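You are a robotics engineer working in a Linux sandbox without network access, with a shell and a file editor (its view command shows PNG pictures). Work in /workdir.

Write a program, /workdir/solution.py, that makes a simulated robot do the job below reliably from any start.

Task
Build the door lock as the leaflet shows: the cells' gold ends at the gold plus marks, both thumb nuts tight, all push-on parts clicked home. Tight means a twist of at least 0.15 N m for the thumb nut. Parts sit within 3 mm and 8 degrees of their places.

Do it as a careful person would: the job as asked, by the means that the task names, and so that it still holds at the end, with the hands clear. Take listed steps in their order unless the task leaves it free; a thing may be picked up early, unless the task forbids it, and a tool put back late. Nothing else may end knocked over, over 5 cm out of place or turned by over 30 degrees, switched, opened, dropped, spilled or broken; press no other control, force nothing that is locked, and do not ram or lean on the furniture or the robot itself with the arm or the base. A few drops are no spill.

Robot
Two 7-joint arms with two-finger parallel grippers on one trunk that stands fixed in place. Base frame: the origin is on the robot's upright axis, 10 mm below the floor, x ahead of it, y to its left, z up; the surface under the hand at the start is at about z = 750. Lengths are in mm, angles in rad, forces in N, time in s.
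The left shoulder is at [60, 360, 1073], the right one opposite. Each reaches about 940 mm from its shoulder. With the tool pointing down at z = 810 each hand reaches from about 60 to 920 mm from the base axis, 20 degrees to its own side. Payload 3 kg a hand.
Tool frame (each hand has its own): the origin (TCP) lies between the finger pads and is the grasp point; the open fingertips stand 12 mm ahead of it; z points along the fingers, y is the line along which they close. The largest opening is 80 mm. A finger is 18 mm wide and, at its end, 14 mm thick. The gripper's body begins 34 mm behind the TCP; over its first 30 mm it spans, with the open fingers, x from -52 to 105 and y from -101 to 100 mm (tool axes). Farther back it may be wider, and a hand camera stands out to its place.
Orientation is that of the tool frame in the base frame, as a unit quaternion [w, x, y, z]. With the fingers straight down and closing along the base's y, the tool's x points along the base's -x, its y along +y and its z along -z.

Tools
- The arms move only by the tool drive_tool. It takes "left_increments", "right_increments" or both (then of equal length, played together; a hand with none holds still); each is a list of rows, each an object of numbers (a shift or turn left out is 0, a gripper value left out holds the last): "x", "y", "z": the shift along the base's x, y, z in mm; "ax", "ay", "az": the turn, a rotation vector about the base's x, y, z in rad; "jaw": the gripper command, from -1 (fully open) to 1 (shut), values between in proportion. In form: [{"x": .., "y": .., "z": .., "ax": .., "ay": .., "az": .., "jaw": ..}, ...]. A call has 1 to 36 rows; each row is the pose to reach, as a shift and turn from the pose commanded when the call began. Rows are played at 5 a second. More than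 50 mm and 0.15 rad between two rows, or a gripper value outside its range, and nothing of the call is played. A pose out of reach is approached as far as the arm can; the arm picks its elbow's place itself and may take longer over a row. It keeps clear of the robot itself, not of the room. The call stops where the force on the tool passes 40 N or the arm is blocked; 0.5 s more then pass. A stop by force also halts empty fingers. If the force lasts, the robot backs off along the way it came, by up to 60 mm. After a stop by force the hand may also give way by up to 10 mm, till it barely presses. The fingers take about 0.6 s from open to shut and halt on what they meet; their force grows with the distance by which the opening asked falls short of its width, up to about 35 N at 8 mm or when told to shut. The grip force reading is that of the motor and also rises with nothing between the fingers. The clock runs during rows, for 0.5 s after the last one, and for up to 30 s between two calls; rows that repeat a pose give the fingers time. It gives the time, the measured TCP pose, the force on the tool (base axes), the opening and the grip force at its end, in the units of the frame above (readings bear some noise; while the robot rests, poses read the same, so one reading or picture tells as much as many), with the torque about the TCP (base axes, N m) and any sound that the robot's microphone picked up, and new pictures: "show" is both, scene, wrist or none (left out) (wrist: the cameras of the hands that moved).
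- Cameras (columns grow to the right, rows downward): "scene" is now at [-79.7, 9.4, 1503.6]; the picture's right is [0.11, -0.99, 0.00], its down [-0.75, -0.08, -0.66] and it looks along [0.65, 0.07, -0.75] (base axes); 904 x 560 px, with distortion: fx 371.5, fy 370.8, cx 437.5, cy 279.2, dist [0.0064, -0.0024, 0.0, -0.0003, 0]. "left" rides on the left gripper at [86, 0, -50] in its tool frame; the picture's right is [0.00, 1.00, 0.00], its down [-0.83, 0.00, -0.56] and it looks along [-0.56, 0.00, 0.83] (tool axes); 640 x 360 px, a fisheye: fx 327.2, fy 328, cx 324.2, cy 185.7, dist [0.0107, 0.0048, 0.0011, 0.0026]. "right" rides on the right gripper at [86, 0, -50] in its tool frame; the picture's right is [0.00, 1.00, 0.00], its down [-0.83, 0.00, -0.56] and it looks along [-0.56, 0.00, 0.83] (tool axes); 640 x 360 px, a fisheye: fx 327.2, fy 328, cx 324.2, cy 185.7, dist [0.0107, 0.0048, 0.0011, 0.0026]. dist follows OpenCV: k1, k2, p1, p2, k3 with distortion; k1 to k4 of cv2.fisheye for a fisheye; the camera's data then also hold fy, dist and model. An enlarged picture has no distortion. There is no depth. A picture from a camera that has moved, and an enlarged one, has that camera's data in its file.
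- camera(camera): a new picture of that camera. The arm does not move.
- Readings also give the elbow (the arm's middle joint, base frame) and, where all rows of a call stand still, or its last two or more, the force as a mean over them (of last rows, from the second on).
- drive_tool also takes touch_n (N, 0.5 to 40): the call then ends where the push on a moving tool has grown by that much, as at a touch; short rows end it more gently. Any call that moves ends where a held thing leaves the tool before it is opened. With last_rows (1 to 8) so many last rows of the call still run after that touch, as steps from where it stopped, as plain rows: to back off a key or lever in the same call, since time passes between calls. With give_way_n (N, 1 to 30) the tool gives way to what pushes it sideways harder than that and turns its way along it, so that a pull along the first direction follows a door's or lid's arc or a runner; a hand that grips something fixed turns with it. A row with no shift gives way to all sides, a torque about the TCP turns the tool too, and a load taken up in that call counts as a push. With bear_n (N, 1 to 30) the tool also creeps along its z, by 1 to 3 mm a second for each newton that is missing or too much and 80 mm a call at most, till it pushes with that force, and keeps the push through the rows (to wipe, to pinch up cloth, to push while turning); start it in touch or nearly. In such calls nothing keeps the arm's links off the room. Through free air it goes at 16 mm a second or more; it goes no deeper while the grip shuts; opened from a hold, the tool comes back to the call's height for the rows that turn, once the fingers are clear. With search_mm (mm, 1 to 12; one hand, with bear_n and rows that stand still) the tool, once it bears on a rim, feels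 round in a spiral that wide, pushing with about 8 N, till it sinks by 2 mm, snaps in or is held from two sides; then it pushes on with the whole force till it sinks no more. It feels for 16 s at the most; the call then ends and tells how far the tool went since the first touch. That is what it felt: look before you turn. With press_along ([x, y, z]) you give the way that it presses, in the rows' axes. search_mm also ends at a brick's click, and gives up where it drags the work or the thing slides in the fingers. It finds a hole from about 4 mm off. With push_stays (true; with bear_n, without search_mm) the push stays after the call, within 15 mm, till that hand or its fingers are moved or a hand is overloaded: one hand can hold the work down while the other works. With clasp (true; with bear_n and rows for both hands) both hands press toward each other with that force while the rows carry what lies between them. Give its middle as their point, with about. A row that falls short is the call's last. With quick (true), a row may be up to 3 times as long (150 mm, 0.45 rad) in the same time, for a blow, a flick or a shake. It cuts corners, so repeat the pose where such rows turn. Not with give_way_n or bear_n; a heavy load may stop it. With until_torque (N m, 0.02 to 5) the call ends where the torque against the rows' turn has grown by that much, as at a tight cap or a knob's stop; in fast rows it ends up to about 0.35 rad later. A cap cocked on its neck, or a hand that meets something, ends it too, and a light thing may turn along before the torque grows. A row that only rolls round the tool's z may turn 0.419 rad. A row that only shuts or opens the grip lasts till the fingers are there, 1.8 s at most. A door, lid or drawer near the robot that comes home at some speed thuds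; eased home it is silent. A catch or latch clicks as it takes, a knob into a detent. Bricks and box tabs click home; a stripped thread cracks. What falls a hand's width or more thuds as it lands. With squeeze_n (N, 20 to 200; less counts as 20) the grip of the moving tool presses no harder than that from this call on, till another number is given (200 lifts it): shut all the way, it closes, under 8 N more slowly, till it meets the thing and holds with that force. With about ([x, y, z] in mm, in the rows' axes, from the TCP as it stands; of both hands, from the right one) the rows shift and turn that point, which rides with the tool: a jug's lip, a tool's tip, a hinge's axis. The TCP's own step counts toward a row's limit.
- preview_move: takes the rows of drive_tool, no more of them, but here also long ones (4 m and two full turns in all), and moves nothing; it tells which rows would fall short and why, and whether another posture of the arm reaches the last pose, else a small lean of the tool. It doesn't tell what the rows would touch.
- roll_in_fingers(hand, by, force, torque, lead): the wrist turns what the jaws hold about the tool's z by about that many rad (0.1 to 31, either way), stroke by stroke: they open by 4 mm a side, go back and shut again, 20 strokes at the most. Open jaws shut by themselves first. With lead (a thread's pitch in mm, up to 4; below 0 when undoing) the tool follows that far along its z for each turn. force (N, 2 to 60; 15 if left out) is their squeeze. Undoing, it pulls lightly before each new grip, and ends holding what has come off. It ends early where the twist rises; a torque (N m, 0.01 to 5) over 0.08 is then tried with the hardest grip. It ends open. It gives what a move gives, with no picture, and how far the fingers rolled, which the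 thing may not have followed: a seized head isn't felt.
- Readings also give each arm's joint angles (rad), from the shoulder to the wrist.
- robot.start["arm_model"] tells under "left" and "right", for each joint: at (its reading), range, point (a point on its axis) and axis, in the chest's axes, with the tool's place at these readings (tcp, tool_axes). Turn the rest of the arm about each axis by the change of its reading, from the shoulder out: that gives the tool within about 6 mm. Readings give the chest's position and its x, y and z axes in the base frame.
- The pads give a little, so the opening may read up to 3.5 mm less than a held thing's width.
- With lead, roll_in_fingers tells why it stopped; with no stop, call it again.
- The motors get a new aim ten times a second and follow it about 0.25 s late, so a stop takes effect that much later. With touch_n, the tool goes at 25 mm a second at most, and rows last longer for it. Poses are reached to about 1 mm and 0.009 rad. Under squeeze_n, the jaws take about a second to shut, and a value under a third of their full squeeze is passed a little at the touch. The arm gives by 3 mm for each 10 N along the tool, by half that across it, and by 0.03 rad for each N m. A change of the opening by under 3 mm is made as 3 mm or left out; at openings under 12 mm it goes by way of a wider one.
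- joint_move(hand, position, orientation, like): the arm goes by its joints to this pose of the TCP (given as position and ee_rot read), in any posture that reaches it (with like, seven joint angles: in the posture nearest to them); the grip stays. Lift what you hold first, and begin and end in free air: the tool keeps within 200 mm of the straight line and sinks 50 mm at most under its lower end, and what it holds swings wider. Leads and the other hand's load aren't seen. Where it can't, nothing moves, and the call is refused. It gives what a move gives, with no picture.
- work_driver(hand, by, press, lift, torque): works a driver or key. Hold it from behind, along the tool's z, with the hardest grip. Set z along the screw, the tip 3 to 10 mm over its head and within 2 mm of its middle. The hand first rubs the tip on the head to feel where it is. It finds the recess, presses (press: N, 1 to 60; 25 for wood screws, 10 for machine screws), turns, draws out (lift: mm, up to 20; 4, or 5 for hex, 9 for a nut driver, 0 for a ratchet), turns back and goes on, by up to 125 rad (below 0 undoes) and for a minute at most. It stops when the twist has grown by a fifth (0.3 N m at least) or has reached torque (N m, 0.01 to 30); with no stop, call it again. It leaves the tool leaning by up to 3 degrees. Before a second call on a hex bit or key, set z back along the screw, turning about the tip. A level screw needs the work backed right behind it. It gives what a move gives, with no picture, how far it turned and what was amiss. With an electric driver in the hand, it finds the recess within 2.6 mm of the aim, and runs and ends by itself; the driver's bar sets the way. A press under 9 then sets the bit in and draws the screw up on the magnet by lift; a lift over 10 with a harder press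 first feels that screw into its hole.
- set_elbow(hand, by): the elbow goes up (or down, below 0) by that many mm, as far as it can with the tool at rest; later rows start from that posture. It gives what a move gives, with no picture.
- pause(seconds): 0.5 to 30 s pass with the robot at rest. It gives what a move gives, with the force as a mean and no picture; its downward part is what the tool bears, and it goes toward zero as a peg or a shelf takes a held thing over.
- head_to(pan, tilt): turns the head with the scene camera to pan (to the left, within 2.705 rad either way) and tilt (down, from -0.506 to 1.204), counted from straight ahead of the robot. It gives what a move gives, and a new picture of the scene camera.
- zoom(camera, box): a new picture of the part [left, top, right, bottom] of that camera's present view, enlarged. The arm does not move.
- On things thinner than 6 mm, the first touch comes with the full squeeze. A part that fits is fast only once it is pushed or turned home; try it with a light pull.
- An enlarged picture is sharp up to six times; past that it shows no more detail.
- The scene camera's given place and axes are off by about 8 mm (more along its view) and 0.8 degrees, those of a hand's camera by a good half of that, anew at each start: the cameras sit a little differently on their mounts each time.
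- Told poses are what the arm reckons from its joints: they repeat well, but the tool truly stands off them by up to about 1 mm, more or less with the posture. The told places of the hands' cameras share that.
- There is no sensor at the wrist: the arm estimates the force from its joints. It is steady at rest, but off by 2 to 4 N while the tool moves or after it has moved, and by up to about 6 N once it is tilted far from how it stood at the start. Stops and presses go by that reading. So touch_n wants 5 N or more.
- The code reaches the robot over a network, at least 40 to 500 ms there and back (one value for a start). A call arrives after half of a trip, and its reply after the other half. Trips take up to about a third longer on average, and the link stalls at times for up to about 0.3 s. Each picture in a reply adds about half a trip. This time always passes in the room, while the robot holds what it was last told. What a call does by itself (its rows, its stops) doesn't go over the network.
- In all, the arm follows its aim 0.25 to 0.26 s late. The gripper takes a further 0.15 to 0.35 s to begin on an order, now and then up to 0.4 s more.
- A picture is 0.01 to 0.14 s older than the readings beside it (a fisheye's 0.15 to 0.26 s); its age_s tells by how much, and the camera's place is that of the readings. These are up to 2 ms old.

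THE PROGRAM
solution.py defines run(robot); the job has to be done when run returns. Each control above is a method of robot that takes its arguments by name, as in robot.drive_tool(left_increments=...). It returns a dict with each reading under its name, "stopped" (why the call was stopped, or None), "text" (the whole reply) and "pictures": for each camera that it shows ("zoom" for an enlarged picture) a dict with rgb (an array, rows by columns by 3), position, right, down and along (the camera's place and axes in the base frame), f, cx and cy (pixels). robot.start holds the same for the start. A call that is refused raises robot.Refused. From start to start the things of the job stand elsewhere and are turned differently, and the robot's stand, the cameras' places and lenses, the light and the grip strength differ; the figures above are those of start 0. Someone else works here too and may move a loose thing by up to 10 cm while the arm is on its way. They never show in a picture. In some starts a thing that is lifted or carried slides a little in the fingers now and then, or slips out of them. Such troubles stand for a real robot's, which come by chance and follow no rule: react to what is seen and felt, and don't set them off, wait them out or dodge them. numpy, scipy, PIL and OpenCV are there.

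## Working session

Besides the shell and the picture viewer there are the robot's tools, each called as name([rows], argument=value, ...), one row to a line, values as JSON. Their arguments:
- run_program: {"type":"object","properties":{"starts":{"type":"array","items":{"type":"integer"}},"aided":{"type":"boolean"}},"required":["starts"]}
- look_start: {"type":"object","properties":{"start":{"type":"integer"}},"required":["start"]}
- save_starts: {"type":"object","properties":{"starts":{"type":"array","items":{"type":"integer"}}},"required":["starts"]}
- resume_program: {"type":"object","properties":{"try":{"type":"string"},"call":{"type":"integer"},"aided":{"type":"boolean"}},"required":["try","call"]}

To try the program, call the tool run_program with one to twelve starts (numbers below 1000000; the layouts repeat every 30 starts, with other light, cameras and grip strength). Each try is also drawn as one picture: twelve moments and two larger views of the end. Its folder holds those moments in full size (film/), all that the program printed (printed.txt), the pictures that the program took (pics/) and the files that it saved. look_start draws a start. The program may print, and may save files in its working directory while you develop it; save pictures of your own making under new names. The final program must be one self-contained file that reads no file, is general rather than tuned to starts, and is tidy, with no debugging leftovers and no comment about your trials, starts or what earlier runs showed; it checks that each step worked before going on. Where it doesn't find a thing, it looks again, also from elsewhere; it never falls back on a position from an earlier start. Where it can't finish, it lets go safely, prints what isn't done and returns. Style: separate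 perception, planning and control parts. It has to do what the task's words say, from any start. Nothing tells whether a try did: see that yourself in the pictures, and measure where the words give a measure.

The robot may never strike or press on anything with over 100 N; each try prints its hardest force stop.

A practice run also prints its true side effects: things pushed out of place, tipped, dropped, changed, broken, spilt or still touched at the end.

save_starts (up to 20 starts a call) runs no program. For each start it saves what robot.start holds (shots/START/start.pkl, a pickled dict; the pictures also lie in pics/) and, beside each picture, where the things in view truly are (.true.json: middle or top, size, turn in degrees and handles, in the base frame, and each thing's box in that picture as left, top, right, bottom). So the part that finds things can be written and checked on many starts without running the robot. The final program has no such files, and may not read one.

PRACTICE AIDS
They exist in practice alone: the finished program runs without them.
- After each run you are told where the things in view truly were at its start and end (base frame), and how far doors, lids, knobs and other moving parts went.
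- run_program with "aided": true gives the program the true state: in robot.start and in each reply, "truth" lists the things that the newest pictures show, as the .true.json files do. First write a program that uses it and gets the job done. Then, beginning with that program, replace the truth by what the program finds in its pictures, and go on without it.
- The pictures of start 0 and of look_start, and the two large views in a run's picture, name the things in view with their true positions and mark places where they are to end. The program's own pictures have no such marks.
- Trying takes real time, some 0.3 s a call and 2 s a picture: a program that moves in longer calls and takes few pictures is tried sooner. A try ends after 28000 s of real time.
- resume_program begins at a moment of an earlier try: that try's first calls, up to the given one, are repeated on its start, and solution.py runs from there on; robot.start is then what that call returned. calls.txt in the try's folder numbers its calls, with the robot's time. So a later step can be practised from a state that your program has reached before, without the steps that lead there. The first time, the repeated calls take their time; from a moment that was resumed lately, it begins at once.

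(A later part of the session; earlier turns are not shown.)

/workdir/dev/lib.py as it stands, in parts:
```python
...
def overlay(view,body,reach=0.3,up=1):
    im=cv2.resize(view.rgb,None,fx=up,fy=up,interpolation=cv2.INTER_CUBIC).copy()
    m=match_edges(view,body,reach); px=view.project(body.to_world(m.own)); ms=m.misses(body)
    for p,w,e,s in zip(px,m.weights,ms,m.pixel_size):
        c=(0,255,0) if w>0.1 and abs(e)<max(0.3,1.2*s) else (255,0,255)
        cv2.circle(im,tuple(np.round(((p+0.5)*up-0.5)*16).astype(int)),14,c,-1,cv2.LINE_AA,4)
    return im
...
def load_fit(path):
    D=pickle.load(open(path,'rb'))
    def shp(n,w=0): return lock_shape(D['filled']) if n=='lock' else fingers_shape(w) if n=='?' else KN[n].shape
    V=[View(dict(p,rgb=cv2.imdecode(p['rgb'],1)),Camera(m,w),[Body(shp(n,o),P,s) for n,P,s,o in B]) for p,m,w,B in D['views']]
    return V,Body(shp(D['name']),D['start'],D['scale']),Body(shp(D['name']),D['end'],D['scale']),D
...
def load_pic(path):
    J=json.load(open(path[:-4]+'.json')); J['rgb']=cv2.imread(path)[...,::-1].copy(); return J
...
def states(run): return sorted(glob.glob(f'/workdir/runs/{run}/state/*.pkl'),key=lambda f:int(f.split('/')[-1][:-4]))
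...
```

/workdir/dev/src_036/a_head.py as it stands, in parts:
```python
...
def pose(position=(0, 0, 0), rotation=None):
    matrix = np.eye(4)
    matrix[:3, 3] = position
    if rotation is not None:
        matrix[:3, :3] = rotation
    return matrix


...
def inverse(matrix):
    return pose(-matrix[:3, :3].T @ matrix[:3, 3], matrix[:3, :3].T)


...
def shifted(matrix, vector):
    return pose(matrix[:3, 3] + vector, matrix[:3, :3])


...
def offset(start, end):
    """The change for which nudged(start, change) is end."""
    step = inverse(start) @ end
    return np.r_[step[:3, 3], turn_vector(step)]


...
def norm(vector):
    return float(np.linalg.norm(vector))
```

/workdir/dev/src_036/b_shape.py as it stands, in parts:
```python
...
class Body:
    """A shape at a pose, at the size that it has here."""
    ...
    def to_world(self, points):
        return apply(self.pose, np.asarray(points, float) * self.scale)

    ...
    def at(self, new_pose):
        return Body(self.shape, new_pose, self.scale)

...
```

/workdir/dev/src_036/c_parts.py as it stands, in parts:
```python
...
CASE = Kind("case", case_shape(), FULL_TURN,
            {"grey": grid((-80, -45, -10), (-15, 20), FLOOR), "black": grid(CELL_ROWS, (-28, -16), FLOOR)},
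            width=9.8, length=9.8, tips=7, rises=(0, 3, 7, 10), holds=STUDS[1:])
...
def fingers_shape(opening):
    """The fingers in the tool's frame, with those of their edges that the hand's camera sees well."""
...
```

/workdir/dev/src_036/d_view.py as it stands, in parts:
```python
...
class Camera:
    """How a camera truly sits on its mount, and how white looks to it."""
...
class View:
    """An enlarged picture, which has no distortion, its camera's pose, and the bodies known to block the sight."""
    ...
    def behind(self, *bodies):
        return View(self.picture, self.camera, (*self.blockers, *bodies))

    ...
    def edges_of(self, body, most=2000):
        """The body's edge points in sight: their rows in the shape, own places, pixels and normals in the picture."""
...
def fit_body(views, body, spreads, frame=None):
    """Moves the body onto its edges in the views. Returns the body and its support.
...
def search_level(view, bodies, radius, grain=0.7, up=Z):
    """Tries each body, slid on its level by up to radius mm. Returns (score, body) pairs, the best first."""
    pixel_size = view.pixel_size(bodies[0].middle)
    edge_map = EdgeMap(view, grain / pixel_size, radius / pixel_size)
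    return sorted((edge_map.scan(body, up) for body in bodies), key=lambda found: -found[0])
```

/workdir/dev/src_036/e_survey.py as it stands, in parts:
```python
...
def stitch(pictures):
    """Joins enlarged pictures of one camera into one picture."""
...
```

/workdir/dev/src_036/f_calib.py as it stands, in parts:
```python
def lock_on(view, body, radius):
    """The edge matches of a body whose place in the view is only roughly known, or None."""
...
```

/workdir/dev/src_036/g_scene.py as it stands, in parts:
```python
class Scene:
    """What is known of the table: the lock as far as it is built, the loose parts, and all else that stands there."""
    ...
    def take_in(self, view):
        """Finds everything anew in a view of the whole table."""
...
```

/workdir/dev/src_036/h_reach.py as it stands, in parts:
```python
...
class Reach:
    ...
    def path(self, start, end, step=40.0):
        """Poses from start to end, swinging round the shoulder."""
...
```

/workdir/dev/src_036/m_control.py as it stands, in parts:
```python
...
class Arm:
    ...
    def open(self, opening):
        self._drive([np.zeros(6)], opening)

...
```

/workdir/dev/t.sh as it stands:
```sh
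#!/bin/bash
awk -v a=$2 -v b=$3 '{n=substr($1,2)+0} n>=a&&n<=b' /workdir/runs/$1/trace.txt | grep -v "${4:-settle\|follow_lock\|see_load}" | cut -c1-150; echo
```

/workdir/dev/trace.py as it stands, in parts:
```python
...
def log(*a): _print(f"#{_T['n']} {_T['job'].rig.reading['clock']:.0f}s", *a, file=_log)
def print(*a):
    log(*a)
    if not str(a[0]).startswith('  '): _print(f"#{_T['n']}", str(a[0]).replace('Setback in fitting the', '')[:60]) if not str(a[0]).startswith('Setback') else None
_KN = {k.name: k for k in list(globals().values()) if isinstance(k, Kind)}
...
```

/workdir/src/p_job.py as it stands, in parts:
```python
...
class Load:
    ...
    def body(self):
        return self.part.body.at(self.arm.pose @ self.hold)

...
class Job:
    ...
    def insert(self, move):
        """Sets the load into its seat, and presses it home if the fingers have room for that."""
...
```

```bash
cd /workdir && grep -h " ready " runs/036_start*/trace.txt runs/033_start121/trace.txt | cut -c1-120; grep -E "Setback|DROP|hunt|twist False|passed its limit| feel " runs/036_start*/trace.txt | sed 's/runs.036_start//; s/.trace.txt//; s/Setback in fitting//; s/stopped: stopped in row//' | grep -v "left the tool" | cut -c1-150
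```

```text
#27 57s   ready 19 744.1 0.974 [True, False, True, False] []
#25 50s   ready 19 736.4 0.993 [True, False, True, False] [('sensor', 1.28)]
#27 49s   ready 19 736.2 0.995 [True, False, True, False] []
#26 52s   ready 19 738.4 0.963 [True, False, True, False] []
#27 54s   ready 19 743.6 0.941 [True, False, True, False] [('cell', 1.29), ('sensor', 1.22)]
#52 102s   ready 19 736.9 0.959 [True, False, True, False] []
#26 55s   ready 19 742.9 1.019 [True, False, True, False] []
#26 50s   ready 19 736.9 1.052 [True, False, True, False] []
#105 212s   ready 19 735.6 1.054 [True, False, True, False] []
#25 60s   ready 19 734.3 1.073 [True, False, True, False] [('sensor', 1.21)]
#27 51s   ready 19 748.6 0.984 [True, False, True, False] []
#25 46s   ready 19 737.8 1.066 [True, False, True, False] [('sensor', 1.24)]
#26 54s   ready 19 736.8 0.961 [True, False, True, False] []
135:#269 526s        feel 0 None [-0.5 -0.2  3.9] [0.8 1.7 2. ] ['the right tool went since the first touch: [-0.7, 0.0, -3.5]']
136:#57 127s    ! drive_tool stopped in row 12 (left hand): the force on the tool passed its limit at 40 N (the readings are from after the stop); the
136:#240 453s        feel 0 None [-0.4  0.4  2.8] [-1.3  1.   0.6] ['the right tool went since the first touch: [-0.3, 0.3, -4.3]']
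137:#559 971s    DROP buzzer [690.2, -313.8, 773.4]
137:#576 1008s   hunt buzzer [ 707. -359.] 7s at [ 706. -359.    7.] tilt 0.02 sup 0.85 col 0.98
138:#95 194s    DROP white gear [675.5, 246.8, 778.5]
138:#114 234s   hunt white gear [670. 271.] 16s at [669. 271.   9.] tilt 0.00 sup 0.73 col 0.97
138:#183 402s        feel 0 None [-3.6  1.5  1.7] [-0.7 -1.3  0.2] ['the left tool went since the first touch: [-3.8, 1.3, -2.5]']
138:#273 572s        feel 0 None [-0.9 -0.8  4.1] [ 0.2 -1.1  2.3] ['the right tool went since the first touch: [-1.1, -1.2, -4.3]']
151:#26 50s Setback in finding the case: the right camera does not make out the case and the fingers
151:#285 535s    DROP gear cover [710.1, 175.0, 810.8]
151:#304 577s   hunt gear cover [713. 200.] 41s at [714. 201.  11.] tilt 0.00 sup 0.72 col 0.75
151:#337 675s        feel 0 None [-1.  -1.4  3.4] [ 0.1  0.1 -0.7] ['the right tool went since the first touch: [-0.3, -1.0, -0.1]']
151:#700 1245s    DROP cell [646.9, -173.3, 785.6]
151:#718 1289s   hunt cell [ 643. -279.] 13s at [ 639. -278.   10.] tilt 0.00 sup 0.73 col 0.91
152:#69 159s    DROP deadbolt [555.0, 301.1, 799.2]
152:#87 199s   hunt deadbolt [563. 308.] 40s at [564. 308.   9.] tilt 0.01 sup 0.79 col 0.98
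152:#184 442s  the sensor: the right arm was  8 (right hand): the force on the tool changed by as much as was asked; the commanded pose now lies on th
152:#232 549s    DROP sensor [502.8, 200.9, 817.2]
152:#250 590s   hunt sensor [507. 203.] 6s at [508. 203.   5.] tilt 1.55 sup 0.86 col 0.99
152:#259 617s   hunt sensor [507. 202.] 6s at [507. 202.   5.] tilt 1.59 sup 0.85 col 0.99
152:#279 667s   hunt sensor [580. 260.] 6s at [580. 258.   5.] tilt 1.59 sup 0.87 col 1.00
152:#608 1269s    DROP knob [539.5, 105.8, 813.6]
152:#627 1313s   hunt knob [538. 104.] 9s at [539. 104.   8.] tilt 0.01 sup 0.79 col 0.97
156:#691 1166s        feel 0 None [-4.3  6.8  1. ] [-5.6 -8.5  8. ] ['the left tool went since the first touch: [-4.2, 6.7, -4.1]']
157:#17 32s Setback in finding the case: the left camera does not make out the case and the fingers
157:#33 63s Setback in finding the case: the left camera does not make out the case and the fingers
157:#49 96s Setback in finding the case: the left camera does not make out the case and the fingers
157:#65 129s Setback in finding the case: the left camera does not make out the case and the fingers
157:#81 162s Setback in finding the case: the left camera does not make out the case and the fingers
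157:#156 339s        feel 0 None [-1.5  1.6  0.9] [-0.9 -0.7 -0.2] ['the left tool went since the first touch: [-1.3, 1.9, -0.4]']
157:#333 676s        feel 0 None [-0.2 -0.1  4.8] [-0.6 -0.5 -0.3] ['the right tool went since the first touch: [-0.1, -0.1, 0.0]']
157:#662 1164s        feel 0 None [2.  4.9 8.3] [ 0.1 -3.4  5.9] ['the right tool went since the first touch: [2.5, 4.7, -4.1]']
157:#677 1182s  the cell: the cell stands 7.9 mm too high
157:#705 1229s  the cell: the cell stands 7.4 mm too high
157:#722 1262s   hunt cell [ 603. -140.] 14s at [ 609. -135.   19.] tilt 0.01 sup 0.67 col 0.95
157:#729 1289s  the cell: the fingers did not close on the cell as they should
157:#746 1322s   hunt cell [ 609. -135.] 13s at [ 595. -121.   17.] tilt 0.04 sup 0.59 col 0.89
157:#753 1350s  the cell: the fingers did not close on the cell as they should
157:#770 1383s   hunt cell [ 594. -121.] 14s at [ 581. -107.   13.] tilt 0.05 sup 0.59 col 0.58
158:#208 506s        feel 0 None [-0.2  0.7  1.5] [ 0.7 -0.9 -1.1] ['the left tool went since the first touch: [-0.3, 1.0, -2.7]']
158:#228 541s  the motor: the left arm was  8 (left hand): the force on the tool changed by as much as was asked; the commanded pose now lies on the r
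160:#103 212s  the white gear: the white gear is not where it was
160:#121 248s   hunt white gear [514.  67.] 24s at [516.  68.   9.] tilt 0.00 sup 0.70 col 0.85
160:#195 417s    ! drive_tool stopped in row 3 (left hand): the force on the tool passed its limit at 50 N (the readings are from after the stop); the
160:#195 418s        feel 0 None [-0.3  0.2  2.2] [-2.9  0.3  0.7] []
160:#593 1029s        feel 0 None [-0.5  1.7  1. ] [ 0.3 -2.   0.3] ['the right tool went since the first touch: [-0.4, 0.8, -2.0]']
161:#36 74s    DROP circuit board [531.3, 93.7, 815.8]
161:#55 110s   hunt circuit board [552.  94.] 44s at [579.  76.  19.] tilt 0.00 sup 0.56 col 0.75
161:#176 362s        feel 0 None [-1.2  0.8  1.6] [-0.5 -0.6  1.4] ['the left tool went since the first touch: [-0.8, 0.8, -3.0]']
```

```bash
cd /workdir && dev/t.sh 036_start151 690 790 | grep -v "lower\|press\|over" | cut -c1-135; dev/t.sh 036_start157 645 800 "settle\|follow_lock"| cut -c1-135
```

```text
#691 1231s      inspect cell [-1.2 -0.2 -0.1] [ 1 -5 -3] sup 0.9
#691 1231s      inspect cell [-1.4 -0.4  0.1] [ 0 -1 -6] sup 0.92
#691 1231s == 16 cell real 1563
#691 1231s   move cell right [ 642. -314.  737.] -> seat lean 0.0 cost 2.6 weak 0.0 w 48 tilt 0.0 0.0
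#693 1238s      spot cell [-2.4  0.2  1.2] -1 sup 0.89 col 1.0
#696 1242s      take cell [0.  1.2 2.2] [0 0 4] sup 0.96
#699 1245s      took True width -0.4 28.4
#700 1245s    ! drive_tool stopped in row 14 (right hand): the held thing left the tool; the commanded pose is now the measured one
#700 1245s    DROP cell [646.9, -173.3, 785.6]
#700 1248s Setback in fitting the cell: the right arm was stopped: stopped in row 14 (right hand): the held thing left the tool; the co
#712 1256s   survey 3 of 3 lock 1.43 []
#712 1256s == 16 cell real 1605
#718 1289s   hunt cell [ 643. -279.] 13s at [ 639. -278.   10.] tilt 0.00 sup 0.73 col 0.91
#718 1289s   move cell right [ 639. -278.  740.] -> seat lean 0.0 cost 2.5 weak 0.0 w 48 tilt 0.0 0.0
#720 1305s      spot cell [-0.1  0.1 -0.4] 1 sup 0.96 col 0.83
#723 1309s      take cell [ 0.  -0.4  0.8] [ 0  0 -2] sup 0.94
#725 1311s      took True width -0.4 27.8
#731 1326s      sunk cell True [0.4 0.4 6.4]
#751 1348s      inspect cell [-0.2  0.2  0.1] [-1 -2 -2] sup 0.9
#751 1348s      inspect cell [-0.2  0.2  0.1] [ 0 -1 -1] sup 0.9
#751 1348s == 17 cell real 1706
#751 1348s   move cell left [697. 192. 737.] -> seat lean 0.0 cost 2.6 weak 0.0 w 48 tilt 0.0 0.0
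#757 1366s      spot cell [-1.1 -1.6 -0.6] 3 sup 0.94 col 1.0
#760 1370s      take cell [ 0.1  0.6 -0.8] [ 0  0 -1] sup 0.98
#762 1372s      took True width -0.4 27.8
#767 1384s      sunk cell True [ 0.8 -0.1  4.5]
#786 1404s      inspect cell [ 0.1 -0.9 -0.2] [ 3  1 -1] sup 0.93
#786 1404s      inspect cell [ 0.1 -1.  -0.2] [ 1  1 -1] sup 0.91

#647 1124s      inspect buzzer [-0.2  0.4  0.1] [ 0 -3  0] sup 0.98
#647 1124s      inspect buzzer [-0.3  0.4  0.1] [ 1 -2  0] sup 0.98
#647 1124s == 14 cell real 1554
#647 1124s   move cell right [745.  -8. 736.] -> seat lean 0.0 cost 5.2 weak 0.0 w 53 tilt 0.0 0.0
#649 1128s      spot cell [-2.6  9.5 -0.8] -21 sup 0.6 col 0.0
#652 1132s      take cell [ 0.3  1.  -1.3] [0 0 5] sup 0.59
#655 1135s      see_load cell [0.5 0.  0.1] [ 2  4 -4] sup 0.55
#655 1135s      see_load cell [ 0.2 -0.  -7.2] [ 2  1 -9] sup 0.79
#655 1135s      see_load cell [ 1.1  0.  -7.5] [ -1 -37 -15] sup 0.77
#655 1135s      took True width -0.6 40.0
#658 1141s      see_load cell [ 0.1 -0.   0. ] [0 0 0] sup 0.4
#658 1141s      see_load cell [-0.3 -0.1 -6.8] [ 1 -2 -1] sup 0.64
#658 1141s      see_load cell [9.3 0.7 3.3] [  0  -1 -13] sup 0.71
#660 1145s        over [-0.7 -0.3 14.2]
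#661 1147s        lower 17.2 True [-0.5 -0.2 12.5] [-1.3 -2.   2.2]
#662 1164s        feel 0 None [2.  4.9 8.3] [ 0.1 -3.4  5.9] ['the right tool went since the first touch: [2.5, 4.7, -4.1]']
#663 1165s        lower 11.3 True [2.1 4.8 8.5] [-1.3 -1.5  2.4]
#663 1165s      sunk cell True [2.1 4.8 8.5]
#669 1175s        lower 17.0 True [-0.1  0.9  8.3] [ 0.1 -1.6  0.8]
#675 1180s        press 33.0 None [1.8 2.5 7.9] [-1.7 -1.9  1.9]
#677 1182s Setback in fitting the cell: the cell stands 7.9 mm too high
#689 1194s   survey 4 of 4 lock 1.42 []
#689 1194s == 14 cell real 1673
#695 1220s        lower 17.0 True [0.4 0.7 7.6] [-1.  -1.3  1.7]
#703 1227s        press 33.0 None [0.1 0.5 7.4] [-1.3 -1.5  1.1]
#705 1229s Setback in fitting the cell: the cell stands 7.4 mm too high
#716 1236s   survey 4 of 5 lock 1.43 []
#716 1236s == 14 cell real 1725
#722 1262s   hunt cell [ 603. -140.] 14s at [ 609. -135.   19.] tilt 0.01 sup 0.67 col 0.95
#722 1262s   move cell right [ 609. -135.  748.] -> seat lean 0.0 cost 4.7 weak 1.6 w 53 tilt 0.0 0.0
#724 1282s      spot cell [0.3 0.3 0. ] 5 sup 0.91 col 1.0
#727 1286s      take cell [0.1 0.1 0.2] [0 0 0] sup 0.89
#729 1289s Setback in fitting the cell: the fingers did not close on the cell as they should
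#740 1297s   survey 4 of 5 lock 1.43 []
#740 1297s == 14 cell real 1791
#746 1322s   hunt cell [ 609. -135.] 13s at [ 595. -121.   17.] tilt 0.04 sup 0.59 col 0.89
#746 1322s   move cell right [ 595. -121.  745.] -> seat lean 0.0 cost 6.0 weak 3.5 w 53 tilt 0.0 0.0
#748 1342s      spot cell [ 0.5  0.4 -0.4] 34 sup 0.72 col 1.0
#751 1346s      take cell [0.1 0.3 0.3] [0 0 1] sup 0.74
#753 1350s Setback in fitting the cell: the fingers did not close on the cell as they should
#764 1357s   survey 4 of 5 lock 1.42 []
#764 1357s == 14 cell real 1858
#770 1383s   hunt cell [ 594. -121.] 14s at [ 581. -107.   13.] tilt 0.05 sup 0.59 col 0.58
#775 1410s        lower 17.0 True [-0.2 -0.2  1.9] [-0.7 -0.4  0.6]
#782 1416s        press 33.0 None [-0.6 -0.8  0.1] [-0.6 -1.3  0.1]
#786 1418s      inspect cell [-0.6 -0.4  0.1] [1 0 8] sup 0.77
#786 1418s      inspect cell [-0.7 -0.3  0.3] [0 2 6] sup 0.77
#786 1418s == 15 cell real 1922
#786 1418s   move cell right [730. -69. 736.] -> seat lean 0.0 cost 3.2 weak 0.0 w 53 tilt 0.0 0.0
#788 1423s      spot cell [-3.7  1.9  0.9] -2 sup 0.66 col 1.0
#791 1426s      take cell [-0.1 -1.5  1.6] [ 0  0 -1] sup 0.92
#794 1430s      see_load cell [-0.2  0.6 -0. ] [-3 -2 -7] sup 0.8
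#794 1430s      see_load cell [-0.3  0.6  0.3] [  2  -5 -20] sup 0.73
#794 1430s      see_load cell [-1.7  0.6  1.6] [ -7 -10 -30] sup 0.79
#794 1430s      took True width -0.6 40.1
#796 1434s      see_load cell [0.1 0.5 0.1] [ 0  3 -1] sup 0.96
#796 1434s      see_load cell [-0.3  0.4  0.4] [-2 -4 -1] sup 0.98
#796 1434s      see_load cell [-0.5  0.4  0.5] [-3 -1 -2] sup 0.97
#798 1438s        over [-0.1 -0.1 14.4]
#799 1441s        lower 17.4 True [ 0.  -0.   5.8] [ 0.1 -0.6  0.9]
#799 1441s      sunk cell True [ 0.  -0.   5.8]
```

```bash
cd /workdir && cat > dev/show.py <<'E'
import sys; sys.path.insert(0,'/workdir/dev')
from lib import *
ims=[]
for f in sys.argv[1:]:
    r,s,n=f.split('/'); V,a,b,D=load_fit(glob.glob(f'/workdir/runs/{r}_start{s}/fits/*{n}*.pkl')[0]); ims.append(cv2.resize(overlay(V[-1],b),(480,480),interpolation=cv2.INTER_AREA))
while len(ims)>3 and len(ims)%3: ims.append(ims[0]*0)
cv2.imwrite('/tmp/a.png',np.vstack([np.hstack(ims[k:k+3]) for k in range(0,len(ims),3)])[...,::-1])
E
OMP_NUM_THREADS=1 python3 dev/show.py 036/151/0786_insp 036/157/0649_spot 036/157/0788_spot
```

```text
(no output)
```

View /tmp/a.png

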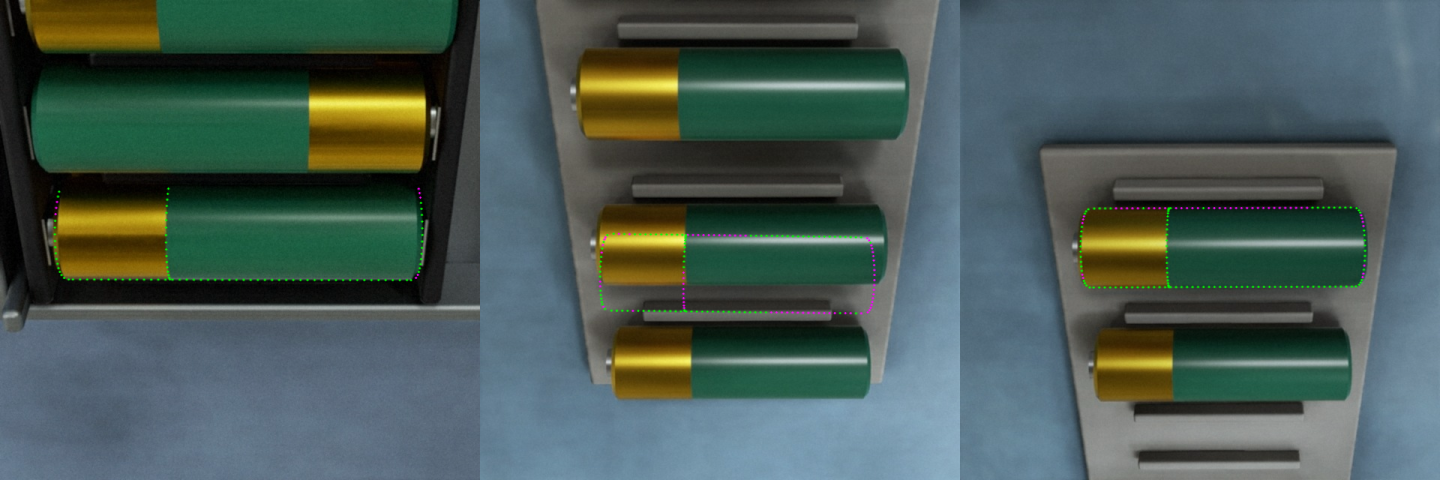

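```bash
cd /workdir && cat src/f_calib.py | head -52; sed -n 8,18p runs/036_start157/calls.txt | cut -c1-140; ls runs/036_start157/pics | head -40 | tr '\n' ' '
```

```text
def lock_on(view, body, radius):
    """The edge matches of a body whose place in the view is only roughly known, or None."""
    middle = body.to_world(view.edges_of(body)[1].mean(axis=0))
    toward = view.eye - middle
    guesses = [body.at(shifted(body.pose, toward * share)) for share in np.arange(-0.1, 0.101, 0.02)]
    grain = norm(toward) / 120
    frame = pose(middle, view.pose[:3, :3])
    fits = [fit_body([view], guess, (grain, grain, 3 * grain, 0.01, 0.01, 0.012), frame)
            for _, guess in search_level(view, guesses, radius, grain, frame[:3, 2])[:3]]
    best, share = max(fits, key=lambda fit: fit[1])
    return match_edges(view, best, 0.3) if share > 0.55 else None


MOUNT_SPREADS = np.array((5, 5, 8, 0.008, 0.008, 0.008))
POSTURE_SPREADS = (0.4, 0.4, 0.4, 0.002, 0.002, 0.002)


def fit_mount(on_fingers, fingers, on_case, case):
    """How a hand's camera truly sits, from matches on its own fingers and on the case. Returns that and the case."""
    def case_at(values):
        return Body(case.shape, nudged(case.pose, values[6:12]), case.scale * (1 + values[12]))

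    def misses_at(values):
        postures = values[13:].reshape(-1, 6)
        body = case_at(values)
        return np.concatenate([m.misses(fingers, nudged(m.view.told, values)) for m in on_fingers] +
                              [m.misses(body, nudged(nudged(m.view.told, values), posture))
                               for m, posture in zip(on_case, postures)])

    spreads = np.r_[MOUNT_SPREADS, 30, 30, 15, 0.001, 0.001, 0.05, 0.03, POSTURE_SPREADS * len(on_case)]
    values = np.zeros(len(spreads))
    weights = np.concatenate([matches.weights for matches in on_fingers + on_case])
    for reach in (100, 30, 3, 1, 0.5, 0.5):
        values = robust_step(misses_at, weights, reach, values, spreads)
    return values[:6], case_at(values)


def fit_head_mount(view, seen, case):
    """How the head's camera truly sits, from where it saw the case and where that is known to be."""
    matches, values = match_edges(view, seen, 1.0), np.zeros(6)
    for reach in (100, 30, 3, 1, 1):
        values = robust_step(lambda error: matches.misses(case, nudged(view.told, error)),
                             0.1 * matches.weights, reach, values, 1.7 * MOUNT_SPREADS)
    return values


def grey_of(view, case):
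    """The colour of the case's floor, by which one camera's white is carried over to another."""
    return np.median(colours_on(view, case, CASE.patches["grey"]), axis=0)


8 8.6 s zoom
9 8.8 s zoom
10 8.9 s zoom
11 9.0 s zoom
12 29.2 s drive_tool
13 29.3 s zoom
14 31.7 s drive_tool
15 31.8 s zoom
16 33.0 s zoom
17 33.2 s zoom
18 38.1 s drive_tool
000_left.json 000_left.png 000_right.json 000_right.png 000_scene.json 000_scene.png 004_scene.json 004_scene.png 005_zoom.json 005_zoom.png 006_zoom.json 006_zoom.png 007_zoom.json 007_zoom.png 008_zoom.json 008_zoom.png 009_zoom.json 009_zoom.png 010_zoom.json 010_zoom.png 011_zoom.json 011_zoom.png 012_zoom.json 012_zoom.png 015_zoom.json 015_zoom.png 017_zoom.json 017_zoom.png 018_zoom.json 018_zoom.png 019_zoom.json 019_zoom.png 022_scene.json 022_scene.png 023_zoom.json 023_zoom.png 024_zoom.json 024_zoom.png 025_zoom.json 025_zoom.png 
```

```bash
cd /workdir && cat > dev/t_cal2.py <<'E'
import sys; sys.path.insert(0,'/workdir/dev')
import lib
from lib import *
def pics(run):
    fs=sorted(glob.glob(f'/workdir/runs/{run}/pics/*_zoom.png'),key=lambda f:int(f.split('/')[-1].split('_')[0]))
    out=[]
    for f in fs[8:16]:
        p=load_pic(f)
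        if p['position'][2]>1400: break
        out.append(p)
    return fs[:8],out
def data(run):
    c=f'/tmp/cal_{run}.pkl'; o,P=pics(run); D=pickle.load(open(states(run)[0],'rb'))
    if not os.path.exists(c):
        S=Scene(); S.take_in(View(stitch([load_pic(f) for f in o]),Camera())); pickle.dump((S.lock.body.pose,S.lock.body.scale),open(c,'wb'))
    seen=Body(CASE.shape,*pickle.load(open(c,'rb')))
    for k,p in enumerate(P):
        v=View(p,Camera()); F=Body(fingers_shape(80),v.told@inverse(D['arms'][['left','right'][k//4]][3]))
        yield (v.behind(F),seen,40) if k%4<2 else (v,F,14)
if __name__=='__main__':
    fb=lib.fit_body; log=[]
    def f(*a): r=fb(*a); log.append(r); return r
    lib.fit_body=f; ims=[]
    for run in sys.argv[1:]:
        row=[]
        for a in data(run):
            log.clear(); lock_on(*a); b,s=max(log,key=lambda r:r[1]); row.append(s)
            if s<.56: ims.append(cv2.resize(overlay(a[0],b),(560,560)))
        print(run,np.round(row,2))
    if ims: cv2.imwrite('/tmp/a.png',np.hstack(ims[:3])[...,::-1])
E
export OMP_NUM_THREADS=1; cd runs; (python3 ../dev/t_cal2.py 033_start1* 035* 031_start2[0-3] > /tmp/c1.txt & python3 ../dev/t_cal2.py 031_start2[4-9] 036_start* > /tmp/c2.txt; wait); cat /tmp/c1.txt /tmp/c2.txt | sed 's/_start//'; python3 ../dev/t_cal2.py 036_start151 036_start157 >/dev/null
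```

```text
033120 [0.83 0.79 1.   0.89 0.8  0.78 1.   1.  ]
033121 [0.79 0.76 0.88 1.   0.77 0.8  0.89 0.88]
033122 [0.78 0.76 0.98 1.   0.74 0.77 1.   1.  ]
033123 [0.73 0.75 1.   1.   0.75 0.77 0.96 1.  ]
033124 [0.76 0.79 1.   1.   0.8  0.81 0.88 1.  ]
033125 [0.75 0.81 1.   1.   0.76 0.72 0.98 1.  ]
033126 [0.74 0.65 0.98 1.   0.77 0.74 1.   1.  ]
033127 [0.79 0.83 1.   0.89 0.77 0.72 1.   1.  ]
033128 [0.79 0.81 1.   1.   0.76 0.76 1.   1.  ]
033129 [0.83 0.83 1.   1.   0.85 0.79 0.88 0.86]
033130 [0.76 0.79 1.   1.   0.73 0.71 1.   1.  ]
033131 [0.79 0.77 0.7  0.98 0.87 0.82 0.98 1.  ]
03512 [0.7  0.68 0.79 0.88 0.8  0.83 0.84 0.86]
03513 [0.75 0.76 1.   1.   0.78 0.83 1.   1.  ]
03120 [0.77 0.76 0.98 0.98 0.83 0.78 1.   0.98]
03121 [0.81 0.73 0.98 1.   0.76 0.75 0.98 1.  ]
03122 [0.75 0.72 1.   1.   0.83 0.83 0.95 0.86]
03123 [0.79 0.82 1.   1.   0.75 0.76 0.93 0.86]
03124 [0.75 0.75 1.   1.   0.75 0.79 0.96 0.93]
03125 [0.83 0.8  1.   1.   0.73 0.71 0.82 0.89]
03126 [0.77 0.78 1.   1.   0.76 0.74 1.   1.  ]
03127 [0.78 0.82 1.   0.95 0.82 0.75 1.   1.  ]
03128 [0.76 0.76 1.   0.63 0.79 0.77 1.   1.  ]
03129 [0.77 0.71 1.   0.96 0.77 0.78 1.   0.98]
036134 [0.77 0.75 0.98 1.   0.71 0.73 1.   1.  ]
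036135 [0.78 0.75 1.   1.   0.79 0.79 1.   1.  ]
036136 [0.74 0.7  1.   1.   0.76 0.79 1.   1.  ]
036137 [0.81 0.78 0.88 0.98 0.79 0.74 1.   1.  ]
036138 [0.78 0.78 1.   0.89 0.76 0.79 1.   1.  ]
036151 [0.78 0.72 1.   1.   0.71 0.56 0.96 1.  ]
036152 [0.71 0.76 1.   0.95 0.78 0.8  0.98 1.  ]
036156 [0.76 0.7  0.89 1.   0.75 0.74 0.89 1.  ]
036157 [0.78 0.73 1.   0.51]
036158 [0.8  0.79 1.   1.   0.75 0.66 0.98 1.  ]
036160 [0.72 0.74 0.98 1.   0.68 0.69 1.   1.  ]
036161 [0.81 0.76 0.88 1.   0.86 0.78 0.98 0.98]
```

View /tmp/a.png

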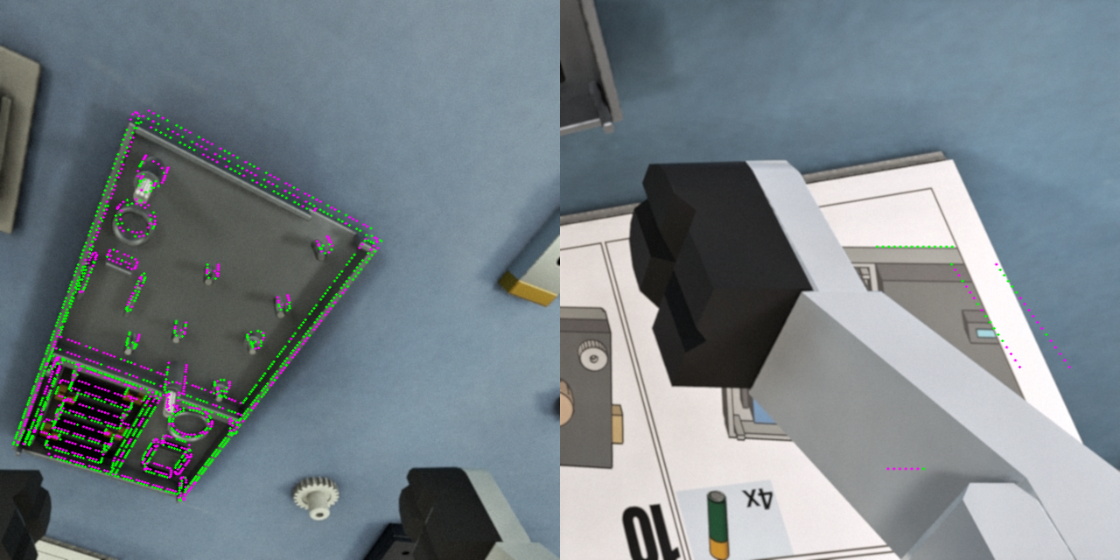

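```bash
cd /workdir && cat > /tmp/c3.py <<'E'
import sys; sys.path.insert(0,'/workdir/dev')
from t_cal2 import *
for run,k in [('036_start151',5),('033_start126',1),('036_start158',5),('036_start160',4),('036_start160',5),('035_start12',1),('031_start28',3),('033_start131',2),('035_start12',2),('036_start157',3)]:
    view,body,radius=list(data(run))[k]
    middle = body.to_world(view.edges_of(body)[1].mean(axis=0)); toward = view.eye - middle; sh=np.arange(-0.16, 0.161, 0.02)
    guesses = [body.at(shifted(body.pose, toward * s)) for s in sh]; grain = norm(toward) / 120; frame = pose(middle, view.pose[:3, :3]); sp=(grain, grain, 3 * grain, 0.01, 0.01, 0.012)
    R=search_level(view, guesses, radius, grain, frame[:3, 2])[:5]; out=[]
    for sc,g in R:
        b,s=fit_body([view],g,sp,frame); b2,s2=fit_body([view],b,sp,frame); d=offset(frame,b2.pose@inverse(body.pose)@frame); out.append((s,s2,d))
    print(run,k,np.round([o[:2] for o in out],2).tolist(),(max(out,key=lambda o:o[1])[2]*(1,1,1,1e3,1e3,1e3)).round(),round(norm(toward)))
E
OMP_NUM_THREADS=1 python3 /tmp/c3.py
```

```text
036_start151 5 [[0.69, 0.68], [0.42, 0.57], [0.68, 0.67], [0.54, 0.67], [0.56, 0.67]] [-29.  19.  16.   5.   5.  -0.] 205
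033_start126 1 [[0.65, 0.65], [0.65, 0.65], [0.65, 0.66], [0.65, 0.66], [0.66, 0.65]] [-14.  -8.  11.   0.  -5.   2.] 183
036_start158 5 [[0.66, 0.65], [0.65, 0.65], [0.65, 0.65], [0.65, 0.65], [0.65, 0.65]] [ -0. -14.  11.  -1.  17. -15.] 206
036_start160 4 [[0.68, 0.68], [0.68, 0.67], [0.67, 0.66], [0.68, 0.67], [0.69, 0.67]] [-15. -22. -13.   5.  -9.   5.] 324
036_start160 5 [[0.69, 0.69], [0.69, 0.69], [0.69, 0.69], [0.68, 0.69], [0.69, 0.69]] [-14. -18. -19.   6. -12.   4.] 206
035_start12 1 [[0.68, 0.69], [0.68, 0.68], [0.68, 0.68], [0.68, 0.68], [0.68, 0.68]] [  4.   0.  -7.   2.  -7. -12.] 200
031_start28 3 [[0.56, 0.56], [0.88, 0.88], [1.0, 1.0], [1.0, 1.0], [0.61, 0.96]] [ 3.  1.  5. -1. -0. -1.] 107
033_start131 2 [[0.68, 0.68], [0.7, 0.7], [0.68, 0.68], [0.54, 0.54], [0.88, 0.88]] [-2.  1.  9. -1.  1.  3.] 107
035_start12 2 [[0.96, 1.0], [0.79, 0.79], [0.79, 0.79], [1.0, 1.0], [0.91, 0.88]] [ -1.  -2. -11.  -3.  -0.   1.] 107
036_start157 3 [[0.89, 0.89], [0.95, 1.0], [1.0, 1.0], [1.0, 1.0], [0.86, 0.88]] [-4. -3.  3.  1. -1.  0.] 107
```

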